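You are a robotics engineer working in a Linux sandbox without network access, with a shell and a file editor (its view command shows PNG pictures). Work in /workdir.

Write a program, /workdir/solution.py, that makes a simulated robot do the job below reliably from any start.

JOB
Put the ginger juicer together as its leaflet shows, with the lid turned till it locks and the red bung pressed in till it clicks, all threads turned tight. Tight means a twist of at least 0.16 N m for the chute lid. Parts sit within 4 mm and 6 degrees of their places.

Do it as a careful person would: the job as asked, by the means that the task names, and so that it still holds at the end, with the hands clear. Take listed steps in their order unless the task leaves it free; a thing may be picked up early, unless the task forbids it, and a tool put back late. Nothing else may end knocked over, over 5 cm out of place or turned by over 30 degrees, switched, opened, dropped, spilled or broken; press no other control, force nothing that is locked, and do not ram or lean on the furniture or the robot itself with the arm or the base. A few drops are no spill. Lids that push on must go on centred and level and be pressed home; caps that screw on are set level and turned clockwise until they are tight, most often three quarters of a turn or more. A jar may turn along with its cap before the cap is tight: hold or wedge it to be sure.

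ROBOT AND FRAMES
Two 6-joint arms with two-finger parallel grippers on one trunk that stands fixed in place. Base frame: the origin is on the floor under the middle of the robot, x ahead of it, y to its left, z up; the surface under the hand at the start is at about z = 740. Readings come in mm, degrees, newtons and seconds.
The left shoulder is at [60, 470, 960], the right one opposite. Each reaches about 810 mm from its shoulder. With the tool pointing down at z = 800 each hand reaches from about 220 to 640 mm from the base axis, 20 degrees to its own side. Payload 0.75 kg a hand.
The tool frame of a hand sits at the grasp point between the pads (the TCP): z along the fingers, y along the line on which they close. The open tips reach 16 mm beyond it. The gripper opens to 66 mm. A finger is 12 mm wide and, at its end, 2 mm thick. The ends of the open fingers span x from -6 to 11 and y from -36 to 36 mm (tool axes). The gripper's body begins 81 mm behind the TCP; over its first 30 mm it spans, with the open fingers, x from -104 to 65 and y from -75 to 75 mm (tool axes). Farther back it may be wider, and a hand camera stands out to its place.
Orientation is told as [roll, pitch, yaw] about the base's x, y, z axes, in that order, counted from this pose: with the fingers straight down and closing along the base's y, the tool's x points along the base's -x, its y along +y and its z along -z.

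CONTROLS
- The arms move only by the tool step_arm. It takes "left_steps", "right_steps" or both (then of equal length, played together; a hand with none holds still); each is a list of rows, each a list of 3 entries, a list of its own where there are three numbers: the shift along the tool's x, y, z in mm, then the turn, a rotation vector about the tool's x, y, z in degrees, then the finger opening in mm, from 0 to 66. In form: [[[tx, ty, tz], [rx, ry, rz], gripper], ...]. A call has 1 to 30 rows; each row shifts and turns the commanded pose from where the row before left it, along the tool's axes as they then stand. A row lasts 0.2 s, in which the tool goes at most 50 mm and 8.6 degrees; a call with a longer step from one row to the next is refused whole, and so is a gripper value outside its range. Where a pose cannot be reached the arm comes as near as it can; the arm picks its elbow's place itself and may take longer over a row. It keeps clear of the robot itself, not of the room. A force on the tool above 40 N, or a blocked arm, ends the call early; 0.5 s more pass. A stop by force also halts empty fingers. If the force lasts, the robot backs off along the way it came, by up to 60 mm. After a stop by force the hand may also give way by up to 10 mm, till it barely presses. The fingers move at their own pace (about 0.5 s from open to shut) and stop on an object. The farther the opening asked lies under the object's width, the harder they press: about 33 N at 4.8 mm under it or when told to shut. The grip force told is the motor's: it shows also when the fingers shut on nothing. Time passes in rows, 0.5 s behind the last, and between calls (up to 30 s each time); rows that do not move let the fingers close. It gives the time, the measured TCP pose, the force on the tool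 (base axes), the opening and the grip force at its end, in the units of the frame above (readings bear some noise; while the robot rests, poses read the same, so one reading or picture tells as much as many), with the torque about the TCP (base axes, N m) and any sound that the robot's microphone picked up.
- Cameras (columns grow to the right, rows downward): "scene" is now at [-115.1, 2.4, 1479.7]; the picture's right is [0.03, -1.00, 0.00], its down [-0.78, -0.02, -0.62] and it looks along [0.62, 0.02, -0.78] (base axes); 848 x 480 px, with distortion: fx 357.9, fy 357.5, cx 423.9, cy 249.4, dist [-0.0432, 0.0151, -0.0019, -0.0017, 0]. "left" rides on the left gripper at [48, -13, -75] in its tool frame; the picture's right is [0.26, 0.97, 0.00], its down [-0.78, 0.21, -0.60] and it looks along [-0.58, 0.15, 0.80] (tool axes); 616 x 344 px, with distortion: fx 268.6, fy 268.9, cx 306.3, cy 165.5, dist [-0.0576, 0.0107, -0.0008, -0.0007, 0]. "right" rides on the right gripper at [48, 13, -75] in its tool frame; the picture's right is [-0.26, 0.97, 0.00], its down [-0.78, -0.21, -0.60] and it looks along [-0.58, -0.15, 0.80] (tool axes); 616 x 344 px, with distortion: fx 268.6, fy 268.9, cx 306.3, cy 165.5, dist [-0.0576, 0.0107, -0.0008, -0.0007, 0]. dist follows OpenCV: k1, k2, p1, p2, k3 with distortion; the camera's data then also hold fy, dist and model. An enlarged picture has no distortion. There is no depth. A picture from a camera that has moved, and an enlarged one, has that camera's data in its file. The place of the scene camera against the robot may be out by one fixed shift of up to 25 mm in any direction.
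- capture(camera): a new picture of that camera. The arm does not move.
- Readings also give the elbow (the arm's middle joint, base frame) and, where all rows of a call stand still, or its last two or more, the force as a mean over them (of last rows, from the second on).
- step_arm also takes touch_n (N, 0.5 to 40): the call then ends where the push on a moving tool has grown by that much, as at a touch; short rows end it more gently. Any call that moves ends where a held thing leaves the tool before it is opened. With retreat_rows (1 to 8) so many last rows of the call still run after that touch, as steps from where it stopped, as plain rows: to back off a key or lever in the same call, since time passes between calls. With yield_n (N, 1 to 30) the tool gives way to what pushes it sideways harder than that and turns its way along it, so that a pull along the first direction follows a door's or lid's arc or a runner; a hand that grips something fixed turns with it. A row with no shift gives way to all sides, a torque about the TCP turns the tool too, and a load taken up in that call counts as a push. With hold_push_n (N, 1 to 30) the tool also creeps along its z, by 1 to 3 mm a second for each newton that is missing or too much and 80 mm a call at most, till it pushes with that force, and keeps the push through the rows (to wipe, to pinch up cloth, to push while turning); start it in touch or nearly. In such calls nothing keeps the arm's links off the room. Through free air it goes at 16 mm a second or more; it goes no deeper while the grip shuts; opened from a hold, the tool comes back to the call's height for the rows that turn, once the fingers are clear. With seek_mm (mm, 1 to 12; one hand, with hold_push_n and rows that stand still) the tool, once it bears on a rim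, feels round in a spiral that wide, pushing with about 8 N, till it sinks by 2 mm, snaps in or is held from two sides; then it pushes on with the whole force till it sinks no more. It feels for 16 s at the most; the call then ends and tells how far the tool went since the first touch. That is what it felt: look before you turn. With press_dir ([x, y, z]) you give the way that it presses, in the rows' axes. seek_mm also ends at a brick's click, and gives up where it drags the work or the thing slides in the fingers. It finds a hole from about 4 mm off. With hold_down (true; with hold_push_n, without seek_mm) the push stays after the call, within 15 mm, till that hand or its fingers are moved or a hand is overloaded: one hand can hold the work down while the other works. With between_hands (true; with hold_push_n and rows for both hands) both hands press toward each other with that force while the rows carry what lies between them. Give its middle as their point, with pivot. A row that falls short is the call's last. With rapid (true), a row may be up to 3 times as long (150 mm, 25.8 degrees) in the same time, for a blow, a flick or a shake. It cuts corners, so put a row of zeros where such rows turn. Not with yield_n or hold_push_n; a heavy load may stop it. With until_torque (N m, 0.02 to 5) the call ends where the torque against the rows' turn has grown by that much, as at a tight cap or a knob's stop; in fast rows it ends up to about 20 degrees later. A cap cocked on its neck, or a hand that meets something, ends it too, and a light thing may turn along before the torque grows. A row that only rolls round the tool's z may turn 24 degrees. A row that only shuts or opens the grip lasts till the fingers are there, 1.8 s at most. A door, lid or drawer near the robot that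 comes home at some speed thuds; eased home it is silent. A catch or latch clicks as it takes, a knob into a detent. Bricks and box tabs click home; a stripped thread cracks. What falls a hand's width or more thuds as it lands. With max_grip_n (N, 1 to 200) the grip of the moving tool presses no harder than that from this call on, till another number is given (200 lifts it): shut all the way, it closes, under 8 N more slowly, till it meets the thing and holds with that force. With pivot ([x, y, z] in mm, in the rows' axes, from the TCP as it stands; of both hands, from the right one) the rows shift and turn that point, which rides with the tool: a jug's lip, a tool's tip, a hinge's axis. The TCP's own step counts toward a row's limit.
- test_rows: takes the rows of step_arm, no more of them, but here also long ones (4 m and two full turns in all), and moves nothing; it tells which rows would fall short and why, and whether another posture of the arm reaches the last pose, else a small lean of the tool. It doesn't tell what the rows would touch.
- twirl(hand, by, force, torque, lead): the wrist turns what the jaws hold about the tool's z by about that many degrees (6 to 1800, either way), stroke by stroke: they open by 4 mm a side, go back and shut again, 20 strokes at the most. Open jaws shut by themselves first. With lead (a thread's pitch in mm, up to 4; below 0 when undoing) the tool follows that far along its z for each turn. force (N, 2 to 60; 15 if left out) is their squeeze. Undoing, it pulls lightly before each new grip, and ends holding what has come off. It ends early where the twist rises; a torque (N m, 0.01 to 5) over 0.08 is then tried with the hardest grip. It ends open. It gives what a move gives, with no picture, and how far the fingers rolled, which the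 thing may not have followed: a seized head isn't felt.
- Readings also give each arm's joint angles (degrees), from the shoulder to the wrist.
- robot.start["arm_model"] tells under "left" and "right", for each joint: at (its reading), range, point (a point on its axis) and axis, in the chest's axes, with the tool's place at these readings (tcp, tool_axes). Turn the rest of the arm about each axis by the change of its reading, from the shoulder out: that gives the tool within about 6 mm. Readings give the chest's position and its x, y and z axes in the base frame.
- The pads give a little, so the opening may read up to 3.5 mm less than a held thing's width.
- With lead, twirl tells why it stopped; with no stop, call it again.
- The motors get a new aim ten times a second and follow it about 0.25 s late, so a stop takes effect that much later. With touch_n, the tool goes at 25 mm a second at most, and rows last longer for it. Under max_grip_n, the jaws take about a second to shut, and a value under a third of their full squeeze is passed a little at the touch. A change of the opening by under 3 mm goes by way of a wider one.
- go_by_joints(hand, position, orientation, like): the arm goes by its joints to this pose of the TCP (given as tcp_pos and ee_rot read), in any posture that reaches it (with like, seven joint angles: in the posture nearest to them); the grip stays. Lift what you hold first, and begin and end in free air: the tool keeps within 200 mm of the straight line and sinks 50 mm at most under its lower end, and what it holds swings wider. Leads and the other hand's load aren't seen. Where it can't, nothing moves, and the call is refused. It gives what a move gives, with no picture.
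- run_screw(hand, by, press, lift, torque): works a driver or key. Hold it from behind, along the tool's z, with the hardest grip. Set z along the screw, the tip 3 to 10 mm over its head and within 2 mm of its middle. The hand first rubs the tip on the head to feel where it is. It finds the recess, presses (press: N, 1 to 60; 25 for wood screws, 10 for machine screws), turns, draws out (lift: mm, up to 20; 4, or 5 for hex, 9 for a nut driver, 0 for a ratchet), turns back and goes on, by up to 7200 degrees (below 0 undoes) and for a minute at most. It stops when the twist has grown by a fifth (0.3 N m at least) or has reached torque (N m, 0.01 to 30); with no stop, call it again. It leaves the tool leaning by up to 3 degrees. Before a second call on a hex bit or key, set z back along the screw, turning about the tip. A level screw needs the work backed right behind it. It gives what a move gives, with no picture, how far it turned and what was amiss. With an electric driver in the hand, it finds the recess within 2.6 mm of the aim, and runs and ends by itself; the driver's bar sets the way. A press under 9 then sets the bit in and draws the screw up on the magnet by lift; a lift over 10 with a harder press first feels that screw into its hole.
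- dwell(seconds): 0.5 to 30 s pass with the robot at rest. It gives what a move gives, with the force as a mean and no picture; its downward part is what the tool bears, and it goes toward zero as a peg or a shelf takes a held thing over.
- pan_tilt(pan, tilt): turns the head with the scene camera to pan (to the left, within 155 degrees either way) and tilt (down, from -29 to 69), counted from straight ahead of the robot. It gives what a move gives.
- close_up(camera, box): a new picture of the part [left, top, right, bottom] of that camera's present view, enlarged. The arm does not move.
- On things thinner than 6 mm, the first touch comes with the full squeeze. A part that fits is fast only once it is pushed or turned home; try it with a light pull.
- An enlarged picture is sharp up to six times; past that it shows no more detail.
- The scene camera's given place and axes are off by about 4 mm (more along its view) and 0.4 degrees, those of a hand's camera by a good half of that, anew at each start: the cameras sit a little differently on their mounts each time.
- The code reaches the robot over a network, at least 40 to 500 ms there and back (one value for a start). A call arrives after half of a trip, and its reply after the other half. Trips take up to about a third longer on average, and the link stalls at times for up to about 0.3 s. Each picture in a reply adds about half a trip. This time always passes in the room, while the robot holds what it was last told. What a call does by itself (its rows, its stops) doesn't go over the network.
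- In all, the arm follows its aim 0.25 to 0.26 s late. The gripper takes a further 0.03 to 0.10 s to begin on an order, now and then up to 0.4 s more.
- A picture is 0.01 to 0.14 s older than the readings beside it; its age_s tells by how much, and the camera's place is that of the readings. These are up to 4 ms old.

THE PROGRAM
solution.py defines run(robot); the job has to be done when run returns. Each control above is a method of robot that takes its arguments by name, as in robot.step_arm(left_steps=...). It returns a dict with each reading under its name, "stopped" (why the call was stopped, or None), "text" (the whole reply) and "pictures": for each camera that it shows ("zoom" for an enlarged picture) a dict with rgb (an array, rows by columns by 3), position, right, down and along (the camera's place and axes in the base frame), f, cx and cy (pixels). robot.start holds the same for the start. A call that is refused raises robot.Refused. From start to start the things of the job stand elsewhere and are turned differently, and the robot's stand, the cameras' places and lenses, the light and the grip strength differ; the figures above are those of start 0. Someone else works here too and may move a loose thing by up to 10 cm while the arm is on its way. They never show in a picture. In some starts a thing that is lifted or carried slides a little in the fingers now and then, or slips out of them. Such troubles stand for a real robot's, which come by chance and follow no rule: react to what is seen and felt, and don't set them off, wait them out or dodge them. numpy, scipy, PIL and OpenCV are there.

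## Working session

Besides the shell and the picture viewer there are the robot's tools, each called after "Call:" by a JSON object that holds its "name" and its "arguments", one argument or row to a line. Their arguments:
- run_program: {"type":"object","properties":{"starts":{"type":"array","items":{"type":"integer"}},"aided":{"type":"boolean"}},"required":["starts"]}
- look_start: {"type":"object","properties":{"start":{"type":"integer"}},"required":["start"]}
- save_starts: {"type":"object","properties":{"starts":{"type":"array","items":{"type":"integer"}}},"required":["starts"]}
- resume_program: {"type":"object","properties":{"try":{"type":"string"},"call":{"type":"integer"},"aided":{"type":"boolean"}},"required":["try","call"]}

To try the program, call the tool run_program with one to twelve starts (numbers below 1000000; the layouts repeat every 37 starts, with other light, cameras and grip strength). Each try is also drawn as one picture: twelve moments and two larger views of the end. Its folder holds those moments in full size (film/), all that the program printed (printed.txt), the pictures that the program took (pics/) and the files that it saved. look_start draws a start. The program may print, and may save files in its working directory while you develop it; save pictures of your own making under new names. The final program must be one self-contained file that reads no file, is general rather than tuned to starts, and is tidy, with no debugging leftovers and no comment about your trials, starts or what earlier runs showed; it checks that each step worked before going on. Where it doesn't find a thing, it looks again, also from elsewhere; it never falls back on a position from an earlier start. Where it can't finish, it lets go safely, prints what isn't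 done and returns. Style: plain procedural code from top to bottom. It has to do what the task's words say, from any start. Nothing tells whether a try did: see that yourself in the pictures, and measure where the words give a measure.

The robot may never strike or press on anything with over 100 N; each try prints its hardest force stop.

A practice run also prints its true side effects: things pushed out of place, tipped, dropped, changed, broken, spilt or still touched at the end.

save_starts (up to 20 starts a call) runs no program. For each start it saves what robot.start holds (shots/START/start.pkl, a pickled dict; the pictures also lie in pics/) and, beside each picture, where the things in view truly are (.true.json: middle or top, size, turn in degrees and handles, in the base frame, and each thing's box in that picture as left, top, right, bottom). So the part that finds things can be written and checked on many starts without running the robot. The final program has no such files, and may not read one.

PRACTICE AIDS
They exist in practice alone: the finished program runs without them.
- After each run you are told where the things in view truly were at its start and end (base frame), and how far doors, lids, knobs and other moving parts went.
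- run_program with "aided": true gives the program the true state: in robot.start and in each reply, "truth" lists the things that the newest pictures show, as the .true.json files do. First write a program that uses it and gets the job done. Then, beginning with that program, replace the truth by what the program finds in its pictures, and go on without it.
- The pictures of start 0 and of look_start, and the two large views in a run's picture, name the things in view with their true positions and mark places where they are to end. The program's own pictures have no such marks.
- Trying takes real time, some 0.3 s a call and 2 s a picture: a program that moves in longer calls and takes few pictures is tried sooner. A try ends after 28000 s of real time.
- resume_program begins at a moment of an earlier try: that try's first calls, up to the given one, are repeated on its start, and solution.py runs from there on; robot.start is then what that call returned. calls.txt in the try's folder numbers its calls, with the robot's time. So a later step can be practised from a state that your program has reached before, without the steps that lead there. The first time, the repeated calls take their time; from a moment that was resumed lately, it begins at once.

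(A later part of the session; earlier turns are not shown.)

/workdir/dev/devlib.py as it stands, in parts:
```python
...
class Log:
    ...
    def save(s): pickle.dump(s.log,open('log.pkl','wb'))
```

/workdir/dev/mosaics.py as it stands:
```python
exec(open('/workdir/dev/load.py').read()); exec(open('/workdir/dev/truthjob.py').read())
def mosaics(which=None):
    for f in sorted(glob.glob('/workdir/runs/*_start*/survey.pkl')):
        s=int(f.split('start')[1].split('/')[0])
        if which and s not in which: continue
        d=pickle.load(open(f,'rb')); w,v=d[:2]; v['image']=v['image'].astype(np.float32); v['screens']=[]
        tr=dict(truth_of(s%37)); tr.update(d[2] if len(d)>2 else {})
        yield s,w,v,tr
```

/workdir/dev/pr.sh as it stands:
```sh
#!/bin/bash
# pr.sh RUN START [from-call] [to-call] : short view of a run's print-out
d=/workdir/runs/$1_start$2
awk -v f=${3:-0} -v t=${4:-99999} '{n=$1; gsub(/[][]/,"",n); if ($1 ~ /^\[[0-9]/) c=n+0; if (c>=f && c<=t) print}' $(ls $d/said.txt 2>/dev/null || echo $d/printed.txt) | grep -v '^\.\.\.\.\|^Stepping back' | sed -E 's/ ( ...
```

View /tmp/m.png

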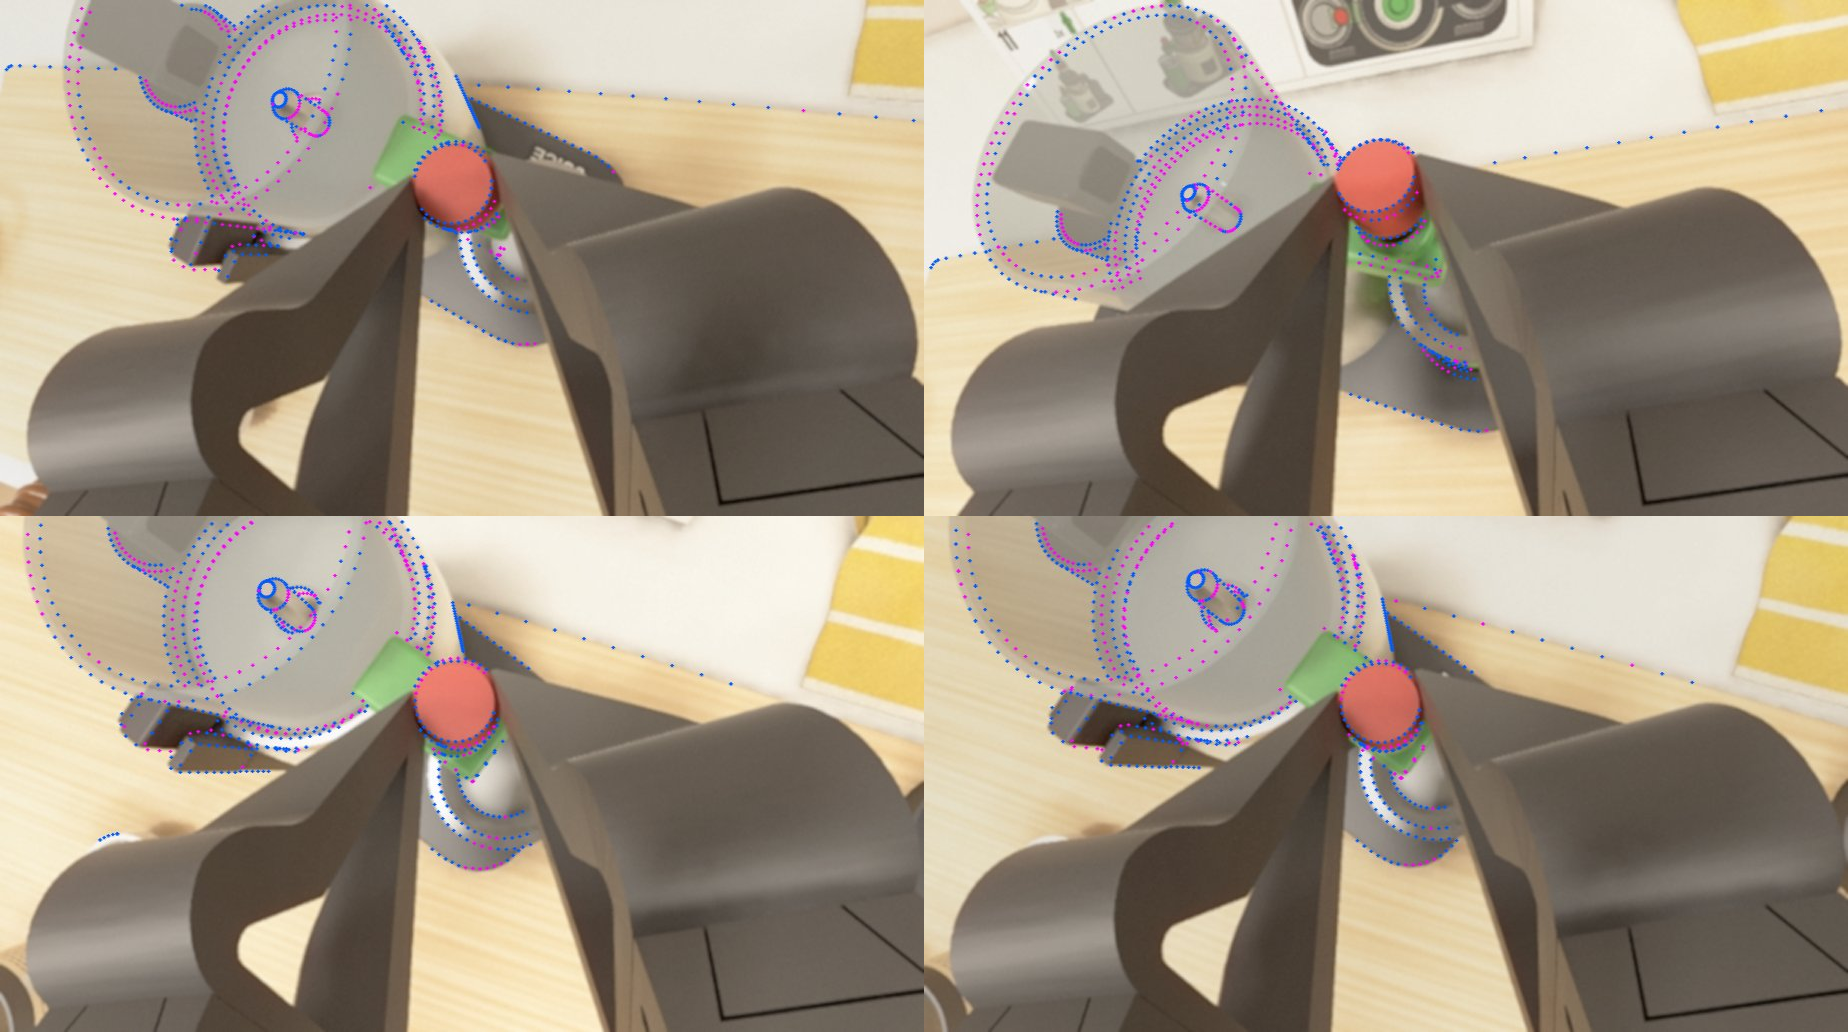

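```bash
cd /workdir; cat dev/driver.py | head -60; python - <<'E'
import pickle, numpy as np
log=pickle.load(open('runs/044_start114/log.pkl','rb'))
for rng in (range(161,172),range(210,220),range(294,305),range(339,348)):
    for i in rng:
        n,k,d=log[i]
        tr={t['name']:t for t in d.get('truth',[])} if isinstance(d.get('truth'),list) else {}
        b=[t for nme,t in tr.items() if 'bung' in nme and 'holder' not in nme]
        print(i,n,d.get('right_tcp_pos'),d.get('right_width'),d.get('right_ft_force'), len(k.get('right_steps',[])), b[0] if b and n=='capture' else '')
    print()
E
```

```text
exec(open('/workdir/dev/harness.py').read())
dev_run=run
def run(robot): dev_run(robot)
161 close_up None None None 0 
162 go_by_joints [552.4, -11.8, 909.3] 19.2 [10.0, 9.4, 1.3] 0 
163 go_by_joints [552.2, -12.2, 909.6] 19.2 [6.0, 7.2, -5.0] 0 
164 go_by_joints [552.7, -12.1, 910.0] 19.2 [5.2, 6.6, -2.8] 0 
165 go_by_joints [553.4, -11.3, 908.1] 19.2 [9.1, 11.8, 7.3] 0 
166 go_by_joints [553.3, -11.3, 907.7] 19.2 [8.6, 10.0, 7.7] 0 
167 capture None None None 0 {'name': 'spout bung', 'centre': [559.0, 5.0, 896.0], 'size': [21.0, 21.0, 22.0], 'yaw': 5.0, 'tilt': 1, 'foot_top_z': [885.0, 907.0]}
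168 step_arm [552.0, -12.9, 901.2] 30.0 [-7.0, -7.7, 0.8] 1 
169 step_arm [551.7, -13.0, 941.0] 30.0 [3.0, 0.5, -6.4] 6 
170 capture None None None 0 {'name': 'spout bung', 'centre': [565.0, 4.0, 894.0], 'size': [21.0, 21.0, 22.0], 'yaw': 1.0, 'tilt': 31, 'foot_top_z': [879.0, 910.0]}
171 close_up None None None 0 

210 close_up None None None 0 
211 go_by_joints [557.9, -14.4, 905.1] 19.2 [-5.2, -5.8, 2.6] 0 
212 go_by_joints [557.4, -15.3, 901.0] 19.2 [1.9, 2.4, 2.5] 0 
213 go_by_joints [558.1, -15.5, 898.9] 19.2 [-3.5, -4.6, 5.5] 0 
214 go_by_joints [558.6, -15.4, 898.5] 19.2 [-3.9, -5.1, 6.2] 0 
215 capture None None None 0 {'name': 'spout bung', 'centre': [564.0, 3.0, 894.0], 'size': [21.0, 21.0, 22.0], 'yaw': -15.0, 'tilt': 1, 'foot_top_z': [883.0, 905.0]}
216 step_arm [557.7, -16.3, 891.5] 30.0 [-5.8, -8.9, 2.2] 1 
217 step_arm [558.7, -14.7, 935.6] 30.0 [11.5, 15.3, -3.9] 6 
218 capture None None None 0 {'name': 'spout bung', 'centre': [556.0, 3.0, 895.0], 'size': [21.0, 21.0, 22.0], 'yaw': 4.0, 'tilt': 28, 'foot_top_z': [879.0, 911.0]}
219 close_up None None None 0 

294 close_up None None None 0 
295 go_by_joints [558.0, -13.4, 910.5] 19.4 [1.6, 1.1, 4.0] 0 
296 go_by_joints [556.1, -10.7, 909.6] 19.4 [12.1, 13.6, -2.9] 0 
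297 go_by_joints [557.8, -13.6, 910.5] 19.4 [19.5, 20.3, -1.4] 0 
298 go_by_joints [559.1, -13.4, 908.4] 19.4 [-0.7, -0.9, 4.8] 0 
299 go_by_joints [559.4, -13.3, 908.2] 19.2 [0.9, 0.5, 5.7] 0 
300 capture None None None 0 {'name': 'spout bung', 'centre': [565.0, 2.0, 896.0], 'size': [21.0, 21.0, 22.0], 'yaw': 12.0, 'tilt': 2, 'foot_top_z': [885.0, 908.0]}
301 step_arm [557.4, -12.7, 904.0] 29.4 [0.6, 0.3, 3.2] 1 
302 step_arm [557.9, -11.6, 941.3] 29.2 [2.9, 2.9, -5.5] 6 
303 capture None None None 0 {'name': 'spout bung', 'centre': [560.0, 5.0, 894.0], 'size': [21.0, 21.0, 22.0], 'yaw': 8.0, 'tilt': 17, 'foot_top_z': [880.0, 908.0]}
304 close_up None None None 0 

339 close_up None None None 0 
340 go_by_joints [554.4, -11.7, 910.1] 19.4 [17.3, 19.4, -2.0] 0 
341 go_by_joints [554.5, -12.0, 909.6] 19.4 [17.1, 18.8, 0.4] 0 
342 go_by_joints [554.9, -12.4, 906.8] 19.4 [4.9, 4.5, 6.7] 0 
343 capture None None None 0 {'name': 'spout bung', 'centre': [560.0, 3.0, 893.0], 'size': [21.0, 21.0, 22.0], 'yaw': 12.0, 'tilt': 1, 'foot_top_z': [882.0, 904.0]}
344 step_arm [554.6, -13.8, 901.0] 29.2 [-9.7, -9.8, 0.5] 1 
345 step_arm [553.0, -10.9, 937.6] 29.2 [2.7, 1.7, -6.9] 6 
346 capture None None None 0 {'name': 'spout bung', 'centre': [560.0, 5.0, 895.0], 'size': [21.0, 21.0, 22.0], 'yaw': 12.0, 'tilt': 3, 'foot_top_z': [884.0, 906.0]}
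347 close_up None None None 0 
```

```bash
cd /workdir; cat dev/harness.py dev/pics.py dev/test_survey.py dev/likeness_stats.py | cut -c1-260; grep -a "SURVEY\|TROUBLE\|STEP" runs/044_start115/said.txt | cut -c1-200 | head -40; ls runs/044_start115 | head -80 | tr '\n' ' '
```

```text
import sys, re, traceback, shutil; sys.path.insert(0,'/workdir/dev')
exec(open(globals().get('LOAD','/workdir/dev/load.py')).read()); exec(open('/workdir/dev/truthjob.py').read())
from devlib import Log
JOB={}
def call_no(): return len(JOB['robot'].log)-1+JOB.get('call0',0)
def say(*a):
    with open('said.txt','a') as f: print(f"[{call_no()}]",*a,file=f)
def latest_truth(n=2):
    return {KEY[t['name']]:t for _,k,r in JOB['robot'].log[-n:] for t in r.get('truth',[]) if t['name'] in KEY}
def centre_of(n,T): return apply(JOB.get('fix',np.eye(4))@T,np.array([0,0,SHAPES[n]['skin'][:,2].max()/2])-np.array(OFFS.get(n,[0,0,0.])))
def report_look(job,arm,views,seen,rig):
    k=call_no(); th=job['things']
    names=[n for n in seen if n!='all']
    for i,view in enumerate(views):
        img=overlay(view,[th[n] for n in names],scale=924/view['image'].shape[1])
        Image.fromarray(img[:516]).save(f'look{k-len(views)+1+i:03d}.jpg',quality=85)
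    tr=latest_truth(); msg=''
    for n in names:
        if n in tr and (n==arm['held'] or n==job.get('focus')):
            msg+=f" {n}: e {(centre_of(n,th[n]['T'])-tr[n]['centre']).round(1)} tilt {angle_between(th[n]['T'][:3,2],UP):.1f}/{tr[n]['tilt']} foot {tr[n]['foot_top_z'][0]}"
    say('look',arm['hand'][0],' '.join(f"{n[:5]}={a:.2f}/{b}" for n,(a,b) in seen.items() if b>15),'shift',rig['shift'].round(1),msg)
def report_survey(job,view):
    tr=latest_truth(14); th=job['things']
    if 'fix' not in job and 'base' in tr and 'base' in th:
        E=np.array([np.array(tr[n]['centre'])-centre_of(n,th[n]['T']) for n in th if n in tr and n not in('board',)])
        job['fix']=frame(np.median(E,axis=0)*[1,1,0])
    Image.fromarray(overlay(view,list(th.values()))).save(f'survey{call_no():03d}.jpg',quality=85)
    say('SURVEY missing',[n for n in SEARCH_ORDER if n not in th],'fix',job.get('fix',np.eye(4))[:2,3],
        ' '.join(f"{n}:e{np.linalg.norm(centre_of(n,t['T'])-tr[n]['centre']):.0f}" for n,t in th.items() if n in tr and n!='board' and np.linalg.norm(centre_of(n,t['T'])-tr[n]['centre'])>3))
def report_plan(job,name,m):
    job['focus']=name; g=m['grasp']
    say('PLAN',name,m['arm']['hand'],m['grip'],'tilt',round(np.degrees(np.arctan2(g[2,0],-g[2,2]))),'cost',round(m['cost'],1),'' if m['spot'] is None else f"relay {m['spot'][:3,3].round()} {m['spot'][2,2]:.1f}")
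def checkpoint(job,action,arguments):
    if os.path.exists(f'state{call_no():03d}.pkl') and action is fetch: return
    d={a:b for a,b in job.items() if a not in('robot','things','cands')}; d['things']={n:{a:b for a,b in t.items() if a!='shape'} for n,t in job['things'].items()}
    slim=lambda v:{**{a:b for a,b in v.items() if a!='layers'},'image':np.zeros(v['image'].shape[:2]+(0,)),'screens':[]}
    d['scene']=slim(d['scene']); d['arms']={h:dict(a,views=[slim(a['views'][0])]) for h,a in d['arms'].items()}
    pickle.dump(d,open(f'state{call_no():03d}.pkl','wb')); say('STEP',action.__name__,[a for a in arguments if not isinstance(a,dict)],round(time.process_time()))
def load_state(path):
    d=pickle.load(open(path,'rb'))
    for n,t in d['things'].items(): t['shape']=SHAPES[n]
    return d
def restore(robot,path):
    JOB.update(load_state(path)); JOB['robot']=Log(robot); JOB['call0']=int(re.search(r'state(\d+)',path)[1])
    for h,a in JOB['arms'].items(): a['joints']=a.get('joints',robot.start.get(h+'_joint angles'))
    return JOB
def start_no(): return int(os.getcwd().split('start')[-1].split('_')[0])
def tr_line(*names):
    t=latest_truth(); return ' '.join(f"{n}:{t[n]['centre']} y{t[n]['yaw']:.0f} t{t[n]['tilt']} {t[n]['foot_top_z']}" for n in names if n in t)
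def last_text(n=1):
    return [l for l in JOB['robot'].log[-n][2]['text'].splitlines() if not re.match(r'(time|left_|right_|chest|head|.* joints allow)',l)][:3]
def last_force(h):
    r=[r for n,k,r in JOB['robot'].log if h+'_ft_force' in r][-1]; return r[h+'_ft_force'],r[h+'_ft_torque']
real_run=run
def run(robot):
    try:
        if globals().get('STATE'):
            job=restore(robot,STATE); job['lifted'] or prepare(job); assemble(job); clear_hands(job); print('left',steps_left(job))
        else: real_run(Log(robot))
    except Exception: traceback.print_exc(file=sys.stdout)
    finally:
        if 'robot' in JOB: JOB['robot'].save(); print(JOB['sounds'])
_ls=load_state
def load_state(path):
    d=_ls(path); d.setdefault('lifted',{k[1] for k in d.get('tries',[]) if len(k)==3}); d.setdefault('lid_turn',0.0); d.setdefault('slid',0.0); d.setdefault('pinches',0); d.setdefault('tried',collections.defaultdict(list)); return d
def pic_files(run):
    """call number -> picture file"""
    L=pickle.load(open(f'/workdir/runs/{run}/log.pkl','rb'))
    files=sorted(f for f in glob.glob(f'/workdir/runs/{run}/pics/*.png') if not os.path.basename(f).startswith('000_'))
    calls=[(i,c) for i,(n,k,r) in enumerate(L) if i for c in r.get('pictures',{})]
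    assert len(files)==len(calls),(len(files),len(calls))
    return L,{i:f for (i,c),f in zip(calls,files)}
def view_at(L,files,i):
    p=dict(next(iter(L[i][2]['pictures'].values()))); p['rgb']=np.asarray(Image.open(files[i]).convert('RGB')); return view_of(p)
def calls_between(run,a,b,what='look'):
    f=f'/workdir/runs/{run}/said.txt'; f=f if os.path.exists(f) else f'/workdir/runs/{run}/printed.txt'
    out=[];on=False
    for l in open(f):
        if a in l: on=True; out.append([])
        elif on and b in l: on=False
        elif on and what in l: out[-1].append(int(l[1:l.index(']')]))
    return out
class Replay:
    """serves the logged pictures from a call on"""
    def __init__(s,run,first): s.L,s.F=pic_files(run); s.i=first; s.log=s.L[:first]
    def _next(s,**k):
        while s.i not in s.F: s.i+=1
        c,p=next(iter(s.L[s.i][2]['pictures'].items())); p=dict(p,rgb=np.asarray(Image.open(s.F[s.i]).convert('RGB'))); s.i+=1; s.log=s.L[:s.i]
        return dict(pictures={c:p})
    capture=close_up=_next
def survey_view(run,call,state=None):
    """the table view of the survey that ended at this call, with the state saved there"""
    job=load_state(f'/workdir/runs/{run}/state{state or call:03d}.pkl'); r=Replay(run,call); i=call
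    while r.L[i-1][0]=='close_up' and abs(np.subtract(*r.L[i-1][1]['box'][2::-2])-848/3)<1: i-=1
    r.i=i; job['robot']=r; v=table_view(job); JOB.update(job); read_materials(job,v); return job,v
exec(open('/workdir/dev/mosaics.py').read())
import sys
ORDER=['base','leaflet','bowl','lid','pulp cup','strainer','juice cup','pusher','cage','auger','bung','sieve','hopper']
for s,w,v,tr in mosaics(list(map(int,sys.argv[1:]))):
    job=dict(scene=w,things={},mounted=[],lifted=set()); t0=time.time(); find_board(job,v)
    b=job['things']['board']['T']; tb=pose_from_truth('board',tr['board'],None); fix=tb@inverse(b)
    out=f"{s} cam {(job['scene shift']@v['T']-v['T'])[2,3]:.1f} board {(b[:2,3]-tb[:2,3]).round()} {time.time()-t0:.1f}s\n"
    t0=time.time(); read_materials(job,v); search(job,v,ORDER); out=out[:-1]+f' all {time.time()-t0:.0f}s '
    for n in ORDER:
        ok=n in job['things']; C=sorted([c for c in job['cands'] if c[0]==n],key=lambda c:-c[1])
        far=[c[1] for c in C if np.linalg.norm(apply(c[2],SHAPES[n]['middle'])-apply(C[0][2],SHAPES[n]['middle']))>25 or angle_between(c[2][:3,2],C[0][2][:3,2])>40 or (n in('base','bowl') and angle_between(c[2][:3,0],C[0][2][:3,0])>30)]
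        m0,m1=C[0][1] if C else 0,far[0] if far else 0; mark=len(out); out+=f" {n[:4]} {m0:.2f}/{m1:.2f}"; mark2=len(out)
        if not ok: out+=' MISSING'
        elif n in tr:
            T=fix@job['things'][n]['T']; c=apply(T,np.array([0,0,SHAPES[n]['skin'][:,2].max()/2+1])-np.array(OFFS.get(n,[0,0,0.])))
            e=np.linalg.norm(c-tr[n]['centre']); dt=angle_between(T[:3,2],UP)-tr[n]['tilt']; dy=wrap(bearing(T[:3,0])-tr[n]['yaw'])
            if e>2.5 or abs(dt)>3: out+=f" [e{e:.0f} t{dt:.0f}/{tr[n]['tilt']}]"
            if n in('base','bowl') and abs(dy)>2: out+=f" [y{dy:.0f}]"
        if C and max(c[3] for c in C)>3: out+=f" {max(c[3] for c in C):.0f}s"
        out=out[:mark] if len(out)==mark2 and (n=='leaflet' or m0>0.72 and m0-m1>0.15) else out+';'
    print(out,flush=True); pickle.dump({n:t['T'] for n,t in job['things'].items()},open(f'/tmp/things{s}.pkl','wb')); Image.fromarray(overlay(v,list(job['things'].values()))).save(f'/tmp/s{s}.png')
exec(open('/workdir/dev/mosaics.py').read())
import sys
rows=[]
for s,w,v,tr in mosaics(list(map(int,sys.argv[1:]))):
    job=dict(scene=w,things={},mounted=[],lifted=set()); find_board(job,v); read_materials(job,v)
    b=job['things']['board']['T']; tb=pose_from_truth('board',tr['board'],None); fix=b@inverse(tb)
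    th={n:dict(t,T=fix@t['T']) for n,t in things_from_truth(tr).items() if n in PARTS or n=='base'}
    smooth=cv2.GaussianBlur(v['image'],(0,0),0.8)+6
    grid=ground_grid(12.0).reshape(-1,3); colour,shown=pixels_at(v,smooth,grid[ground_under(job,grid)==BOARD_Z]); colour=colour[shown]
    warmth=np.log(colour[:,0]/colour[:,2]); wood=np.median(colour[colour[:,1]*warmth.clip(0,0.5)>=np.median(colour[:,1]*warmth.clip(0,0.5))],axis=0)
    tone=np.log(smooth/wood)@np.float32([[0,1,0],[1,-1,1],[0,0,-1]])
    out=f'{s} wood {wood.round()} '
    for n,t in th.items():
        if tr[n]['tilt']>45: continue
        oth=[x for m,x in th.items() if m!=n]
        t.update(refine(job,v,n,t['T'],oth))
        sh,c=support([v],[t],oth)[0]; lk=likeness(v,t,oth)
        P,M=visible_skin(v,t,oth,500)
        rows.append(dict(s=s,n=n,share=sh,count=c,like=lk,tone=pixels_at(v,tone,P)[0],mat=M,wood=wood))
        if lk<0.72: out+=f' {n}: {lk:.2f} (share {sh:.2f}/{c})'
    print(out,flush=True)
pickle.dump(rows,open('/tmp/like_%s.pkl'%(sys.argv[1] if sys.argv[1:] else 'all'),'wb'))
[10] SURVEY missing [] fix [ 0.93 10.71] auger:e19
[10] STEP take_bearings [] 33
[12] STEP take_bearings [] 35
[16] STEP fetch ['juice cup'] 36
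[19] SURVEY missing ['strainer'] fix [ 0.93 10.71] auger:e19
[22] SURVEY missing ['strainer'] fix [ 0.93 10.71] auger:e19
[25] SURVEY missing [] fix [ 0.93 10.71] auger:e19 strainer:e139
[25] STEP fetch ['auger'] 65
[25] STEP move_part ['juice cup'] 68
[38] TROUBLE a move was stopped: stopped in row 13 (right hand): the held thing left the tool; the commanded pose is now the measured one ['heard: thud', 'stopped in row 13 (right hand): the held thin
[49] SURVEY missing [] fix [ 0.93 10.71] auger:e19
[49] STEP move_part ['juice cup'] 80
[73] STEP move_part ['juice cup'] 95
[110] STEP move_part ['juice cup'] 104
[113] TROUBLE the juice cup is not where it was ['taken']
[123] SURVEY missing [] fix [ 0.93 10.71] auger:e19
[123] STEP move_part ['juice cup'] 112
[147] STEP move_part ['juice cup'] 126
[152] TROUBLE the auger is not where it was ['taken']
[163] SURVEY missing [] fix [ 0.93 10.71] auger:e19
[163] STEP move_part ['juice cup'] 133
[173] TROUBLE the juice cup is not between the fingers []
[184] SURVEY missing [] fix [ 0.93 10.71] auger:e19
[184] STEP move_part ['juice cup'] 138
[186] SURVEY missing [] fix [ 0.93 10.71] auger:e19
[215] STEP move_part ['pulp cup'] 144
[218] SURVEY missing ['pulp cup'] fix [ 0.93 10.71] auger:e19
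[221] SURVEY missing ['pulp cup'] fix [ 0.93 10.71] auger:e19
[224] SURVEY missing ['pulp cup'] fix [ 0.93 10.71] auger:e19
[226] SURVEY missing ['pulp cup'] fix [ 0.93 10.71] auger:e19
[228] SURVEY missing ['pulp cup'] fix [ 0.93 10.71] auger:e19
[231] SURVEY missing ['pulp cup'] fix [ 0.93 10.71] auger:e19
[234] SURVEY missing [] fix [ 0.93 10.71] auger:e19 pulp cup:e333
[236] TROUBLE the pulp cup is not where it was ['taken']
[246] SURVEY missing [] fix [ 0.93 10.71] auger:e19
[246] STEP move_part ['pulp cup'] 170
[248] SURVEY missing ['pulp cup'] fix [ 0.93 10.71] auger:e19
[252] SURVEY missing ['pulp cup'] fix [ 0.93 10.71] auger:e19
[255] SURVEY missing ['pulp cup'] fix [ 0.93 10.71] auger:e19
[257] SURVEY missing ['pulp cup'] fix [ 0.93 10.71] auger:e19
calls.txt film film.png log.pkl look012.jpg look016.jpg look019.jpg look022.jpg look025.jpg look029.jpg look032.jpg look037.jpg look040.jpg look052.jpg look053.jpg look054.jpg look057.jpg look061.jpg look063.jpg look065.jpg look069.jpg look072.jpg look073.jpg look076.jpg look077.jpg look078.jpg look081.jpg look086.jpg look088.jpg look089.jpg look090.jpg look093.jpg look095.jpg look096.jpg look097.jpg look099.jpg look101.jpg look102.jpg look103.jpg look106.jpg look109.jpg look110.jpg look113.jpg look126.jpg look127.jpg look128.jpg look130.jpg look135.jpg look138.jpg look140.jpg look143.jpg look146.jpg look147.jpg look150.jpg look151.jpg look152.jpg look166.jpg look167.jpg look168.jpg look170.jpg look186.jpg look188.jpg look189.jpg look190.jpg look192.jpg look198.jpg look201.jpg look202.jpg look204.jpg look205.jpg look211.jpg look214.jpg look215.jpg look218.jpg look221.jpg look224.jpg look226.jpg look228.jpg look231.jpg look234.jpg 
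```

```bash
cd /workdir; bash dev/pr.sh 044 115 25 215 | grep -v "nudge\|hover miss" | cut -c1-200 | head -90; python - <<'E'
from PIL import Image
d='/workdir/runs/044_start115/'
a=Image.open(d+'survey049.jpg'); b=Image.open(d+'survey218.jpg'); print(a.size,b.size)
a=a.resize((1400,int(a.size[1]*1400/a.size[0]))); b=b.resize((900,int(b.size[1]*900/b.size[0])))
m=Image.new('RGB',(1400,a.size[1]+b.size[1])); m.paste(a,(0,0)); m.paste(b,(0,a.size[1])); m.save('/tmp/m.png')
E
```

```text
[25] look l auger=0.29/52 all=0.72/1248 shift [-2.9 0.8 1.5 -0.9 1.3 0.2] 
[25] SURVEY missing [] fix [0.93 10.71] auger:e19 strainer:e139
[25] STEP fetch ['auger'] 65
[25] STEP move_part ['juice cup'] 68
[25] PLAN juice cup right (0, 58, 56.8, 1) tilt 22 cost 2.7 relay [401. 46. 752.] 1.0
[29] look r lid=0.66/139 all=0.87/740 shift [-0. -1. -0.2 -0.2 0.4 -0.2] juice cup: e [0.1 -1.7 -0.] tilt 0.0/0 foot 752.0
[32] look r lid=0.64/76 all=0.92/613 shift [0.2 0.3 -0. -0. 0. 0.1] juice cup: e [0.2 -1.7 0.] tilt 0.0/0 foot 752.0
[34] take miss [-0.97 -0.07 -0.11]
[35] width 54.2
[37] look r lid=0.65/43 all=0.90/431 shift [0.2 0.3 -0.1 -0. 0.1 0.1] juice cup: e [0.3 -0.7 -0.3] tilt 0.4/0 foot 780.0
[38] TROUBLE a move was stopped: stopped in row 13 (right hand): the held thing left the tool; the commanded pose is now the measured one ['heard: thud', 'stopped in row 13 (right hand): the held thin
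[40] look r juice=0.58/133 strai=0.40/189 all=0.67/380 shift [-0.8 -0.4 0.6 0.2 -0.1 0.1] juice cup: e [-61.6 164.1 158.2] tilt 13.3/90 foot 741.0
[41] hold 0.0 (0.5818333823019576, 133)
[49] board [0.96, 0.96] [526.58 33.34 740.]
[49] juicer [0.84]
[49] gone strainer
[49] SURVEY missing [] fix [0.93 10.71] auger:e19
[49] STEP move_part ['juice cup'] 80
[49] PLAN juice cup right (0, 24, 56.8, -1) tilt -123 cost 7.6 relay [389. -2. 780.] 0.0
[53] look r pulp =0.63/278 all=0.80/1542 shift [0. 1.7 -0.1 -0.1 -0.4 0.] juice cup: e [0.6 -2.1 -0.9] tilt 90.1/90 foot 741.0
[53] refit juice cup [(58, 0.77, ([633. , -291.7, 780.2]), 90.1), (56, 0.88, ([628.3, -219. , 780.1]), 89.6)]
[54] look r all=0.82/840 shift [-0. 0.1 -0. 0. -0. -0.] juice cup: e [0.6 -2.1 -0.9] tilt 90.2/90 foot 741.0
[57] look r all=0.86/803 shift [-0. 0.1 -0.1 -0.1 -0. -0.] juice cup: e [0.8 -1.9 -0.8] tilt 90.0/90 foot 741.0
[58] take miss [0.51 0.09 0.55]
[59] width 55.0
[61] look r all=0.85/443 shift [0. 0.5 -0.2 -0. -0.1 0.] juice cup: e [1.3 -0.6 -0.3] tilt 90.0/90 foot 769.0
[63] look r auger=0.45/96 all=0.76/291 shift [-0.8 -1.1 -1.1 -0.4 -0.1 0.] juice cup: e [1.4 -1.5 0.5] tilt 90.1/90 foot 759.0
[65] look r bowl=0.69/80 auger=0.54/78 all=0.73/366 shift [-0.4 -0.4 -0. -0. 0. -0.] juice cup: e [1.1 -1.7 0.4] tilt 89.9/90 foot 747.0
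[69] look r auger=0.60/69 all=0.79/410 shift [-0. -0.1 0.1 0. -0. -0.] juice cup: e [0.8 -1.4 0.9] tilt 89.6/90 foot 740.0
[69] seat miss juice cup [1.35 0.25 0.32]
[73] look r auger=0.50/156 all=0.84/1349 shift [-0.1 0.4 0. -0.1 -0. 0.1] juice cup: e [1.1 -0.4 -0.2] tilt 89.8/90 foot 740.0
[73] refit juice cup [(68, 0.82, ([389. , -1.1, 780.6]), 89.8), (54, 0.82, ([389. , -1.1, 780.6]), 89.8)]
[73] STEP move_part ['juice cup'] 95
[73] PLAN juice cup left (0, 58, 56.8, 1) tilt 62 cost 4.6 relay [401. 34. 752.] 1.0
[77] look l board=0.54/73 sieve=0.66/180 all=0.81/1369 shift [-0.4 -0.2 0.3 0.4 -0.2 0.1] juice cup: e [1.1 -0.4 -0.2] tilt 90.0/90 foot 740.0
[77] refit juice cup [(74, 0.78, ([388.9, -1.1, 780.8]), 90.0), (63, 0.76, ([389.7, 71.4, 780.]), 89.1)]
[78] look l board=0.64/37 sieve=0.66/180 all=0.79/760 shift [0.1 -0. 0.1 -0. -0. -0.] juice cup: e [1.1 -0.3 -0.1] tilt 90.2/90 foot 740.0
[81] look l board=0.67/33 sieve=0.69/175 juice=0.68/140 all=0.77/692 shift [0.4 -0.1 -0.2 0. 0. -0.] juice cup: e [1. -0.5 0.1] tilt 89.6/90 foot 740.0
[83] take miss [-0.36 -0.1 1.01]
[84] width 54.2
[86] look l board=0.63/27 juice=0.50/187 strai=0.69/46 all=0.81/251 shift [-0.5 -0.6 0.1 0.1 0. 0.1] juice cup: e [-0.4 -1.3 0.5] tilt 88.8/91 foot 768.0
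[89] look l board=0.46/64 juice=0.60/307 all=0.86/713 shift [0. 0. -0. 0. 0. 0.] juice cup: e [-0.1 -0.7 1.1] tilt 88.9/91 foot 768.0
[89] held [0.6, 0.56, 0.56, 0.38, 0.17, 0.24, 0.56, 0.55, 0.53, 0.25, 0.22, 0.57, 0.53, 0.54, 0.23, 0.18]
[90] look l board=0.52/25 juice=0.51/188 all=0.81/244 shift [-0. 0.2 -0. -0. -0. -0.] juice cup: e [0.2 -1.1 0.7] tilt 89.0/91 foot 769.0
[93] look l juice=0.52/189 all=0.87/498 shift [0.6 -0.3 -0.4 0. -0.5 0.4] juice cup: e [0.2 -0.1 -0.6] tilt 1.3/180 foot 772.0
[96] look l juice=0.54/255 all=0.91/873 shift [-0. 0.1 -0.1 0. 0. 0.] juice cup: e [-0. 0.3 -0.2] tilt 1.3/180 foot 771.0
[96] held [0.54, 0.5, 0.49, 0.32, 0.25, 0.22, 0.51, 0.49, 0.49, 0.24, 0.2, 0.5, 0.49, 0.49, 0.15, 0.17]
[97] look l juice=0.54/189 all=0.88/494 shift [-0.1 -0. 0.1 0. -0. 0.] juice cup: e [-0. 0.4 -0.6] tilt 1.3/180 foot 771.0
[99] look l juice=0.54/189 all=0.88/420 shift [-0. -0.1 0. 0. -0. 0.] juice cup: e [0.2 0.2 -0.6] tilt 0.2/179 foot 758.0
[102] look l juice=0.53/250 all=0.91/782 shift [0.1 0. -0. -0. 0. 0.] juice cup: e [0.6 0. -0.9] tilt 0.2/179 foot 758.0
[102] held [0.52, 0.48, 0.48, 0.48, 0.33, 0.27, 0.49, 0.5, 0.39, 0.3, 0.25, 0.49, 0.49, 0.49, 0.12, 0.09]
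[103] look l juice=0.57/189 all=0.89/418 shift [-0. -0. 0. 0. -0. 0.] juice cup: e [0.7 -0.2 -1.] tilt 0.2/179 foot 758.0
[106] look l juice=0.57/189 all=0.89/383 shift [0. 0. 0.3 0. -0. 0.] juice cup: e [-0.1 0.1 -0.4] tilt 0.1/179 foot 752.0
[106] seat miss juice cup [-0.3 -0.34 -0.4]
[110] look l juice=0.45/225 all=0.78/1015 shift [-0.1 -0.2 -0.2 -0.2 0.1 -0.1] juice cup: e [0.2 -0.2 -0.] tilt 0.0/180 foot 752.0
[110] refit juice cup [(17, 0.58, ([401.6, 33. , 751.2]), 1.3), (13, 0.57, ([401.6, 33. , 751.1]), 1.3)]
[110] STEP move_part ['juice cup'] 104
[110] PLAN juice cup left (0, 58, 56.8, 1) tilt 30 cost 0.6 
[113] look l juice=0.36/166 all=0.70/610 shift [-0.1 0.2 -0. 0.1 -0.1 0.2] juice cup: e [1.4 -0.1 -0.8] tilt 1.3/180 foot 752.0
[113] refit juice cup [(-5, 0.48, ([405. , 45.2, 753.2]), 11.1), (-17, 0.4, ([410. , 34.6, 752.]), 8.3), (-2, 0.49, ([409.5, 33.4, 751.5]), 7.7), (-2, 0.49, ([405.5, 44.2, 752.9]), 10.4), (7, 0.54, ([
[113] TROUBLE the juice cup is not where it was ['taken']
[123] board [0.96, 0.96] [526.57 33.33 740.]
[123] juicer [0.84]
[123] gone pulp cup
[123] SURVEY missing [] fix [0.93 10.71] auger:e19
[123] STEP move_part ['juice cup'] 112
[123] PLAN juice cup left (0, 24, 56.8, -1) tilt -118 cost 6.8 relay [449. 34. 780.] 0.0
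[127] look l all=0.84/968 shift [0.4 -0.2 -0.3 -0. -0.1 0.1] juice cup: e [0.9 -0. 0.1] tilt 179.6/180 foot 752.0
[127] refit juice cup [(71, 0.86, ([400.9, 33.5, 824.1]), 179.6), (14, 0.58, ([401.6, 33. , 751.1]), 1.4)]
[128] look l all=0.80/748 shift [-0.1 -0. -0.1 0. -0. 0.] juice cup: e [0.9 -0.1 0.] tilt 179.6/180 foot 752.0
[130] look l all=0.86/710 shift [0. -0. 0.5 0. -0.1 0.] juice cup: e [0.8 -0.1 -0.1] tilt 179.6/180 foot 752.0
[132] take miss [0.12 0.17 -0.83]
[133] width 54.2
[135] look l all=0.87/474 shift [-0.1 -0.2 -0.5 0. -0. 0.] juice cup: e [0.3 0.2 0.6] tilt 179.7/180 foot 781.0
[138] look l all=0.78/322 shift [-0.1 0.3 0.2 -0.1 -0. -0.1] juice cup: e [1.2 0.3 0.2] tilt 90.2/91 foot 764.0
[140] look l all=0.79/300 shift [0.1 0.2 0.3 0. -0. -0.] juice cup: e [1.2 0.5 -0.1] tilt 90.4/91 foot 748.0
[143] look l all=0.75/284 shift [0. 0.4 0.1 0. 0.1 -0.] juice cup: e [1.5 0.7 -0.1] tilt 89.6/90 foot 741.0
[143] seat miss juice cup [0.32 0.11 0.22]
[147] look l board=0.61/45 all=0.91/1437 shift [-0.6 -0.6 0.1 0.1 0. 0.1] juice cup: e [0.5 0.4 0.7] tilt 89.8/90 foot 740.0
[147] refit juice cup [(131, 0.96, ([448.5, 30.9, 780.6]), 89.8), (101, 0.94, ([448.5, 30.9, 780.6]), 89.8)]
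[147] STEP move_part ['juice cup'] 126
[147] PLAN juice cup left (0, 58, 56.8, 1) tilt 37 cost 1.3 
[151] look l board=0.65/46 auger=0.25/80 all=0.80/1734 shift [0.3 0.5 -0.7 0.2 -0. 0.2] juice cup: e [0.4 0.4 0.6] tilt 89.7/90 foot 740.0
[151] refit juice cup [(23, 0.98, ([447.5, 31. , 781.1]), 92.2), (22, 0.96, ([374.9, 30.1, 780.9]), 90.3)]
[152] look l auger=0.27/80 all=0.75/1379 shift [-0. 0. 0. -0. -0. 0.] juice cup: e [-0.5 0.7 -0.3] tilt 92.2/90 foot 740.0
[152] TROUBLE the auger is not where it was ['taken']
[163] board [0.96, 0.96] [526.56 33.33 740.]
[163] juicer [0.84]
[163] gone juice cup
[163] SURVEY missing [] fix [0.93 10.71] auger:e19
(1814, 648) (616, 344)
```

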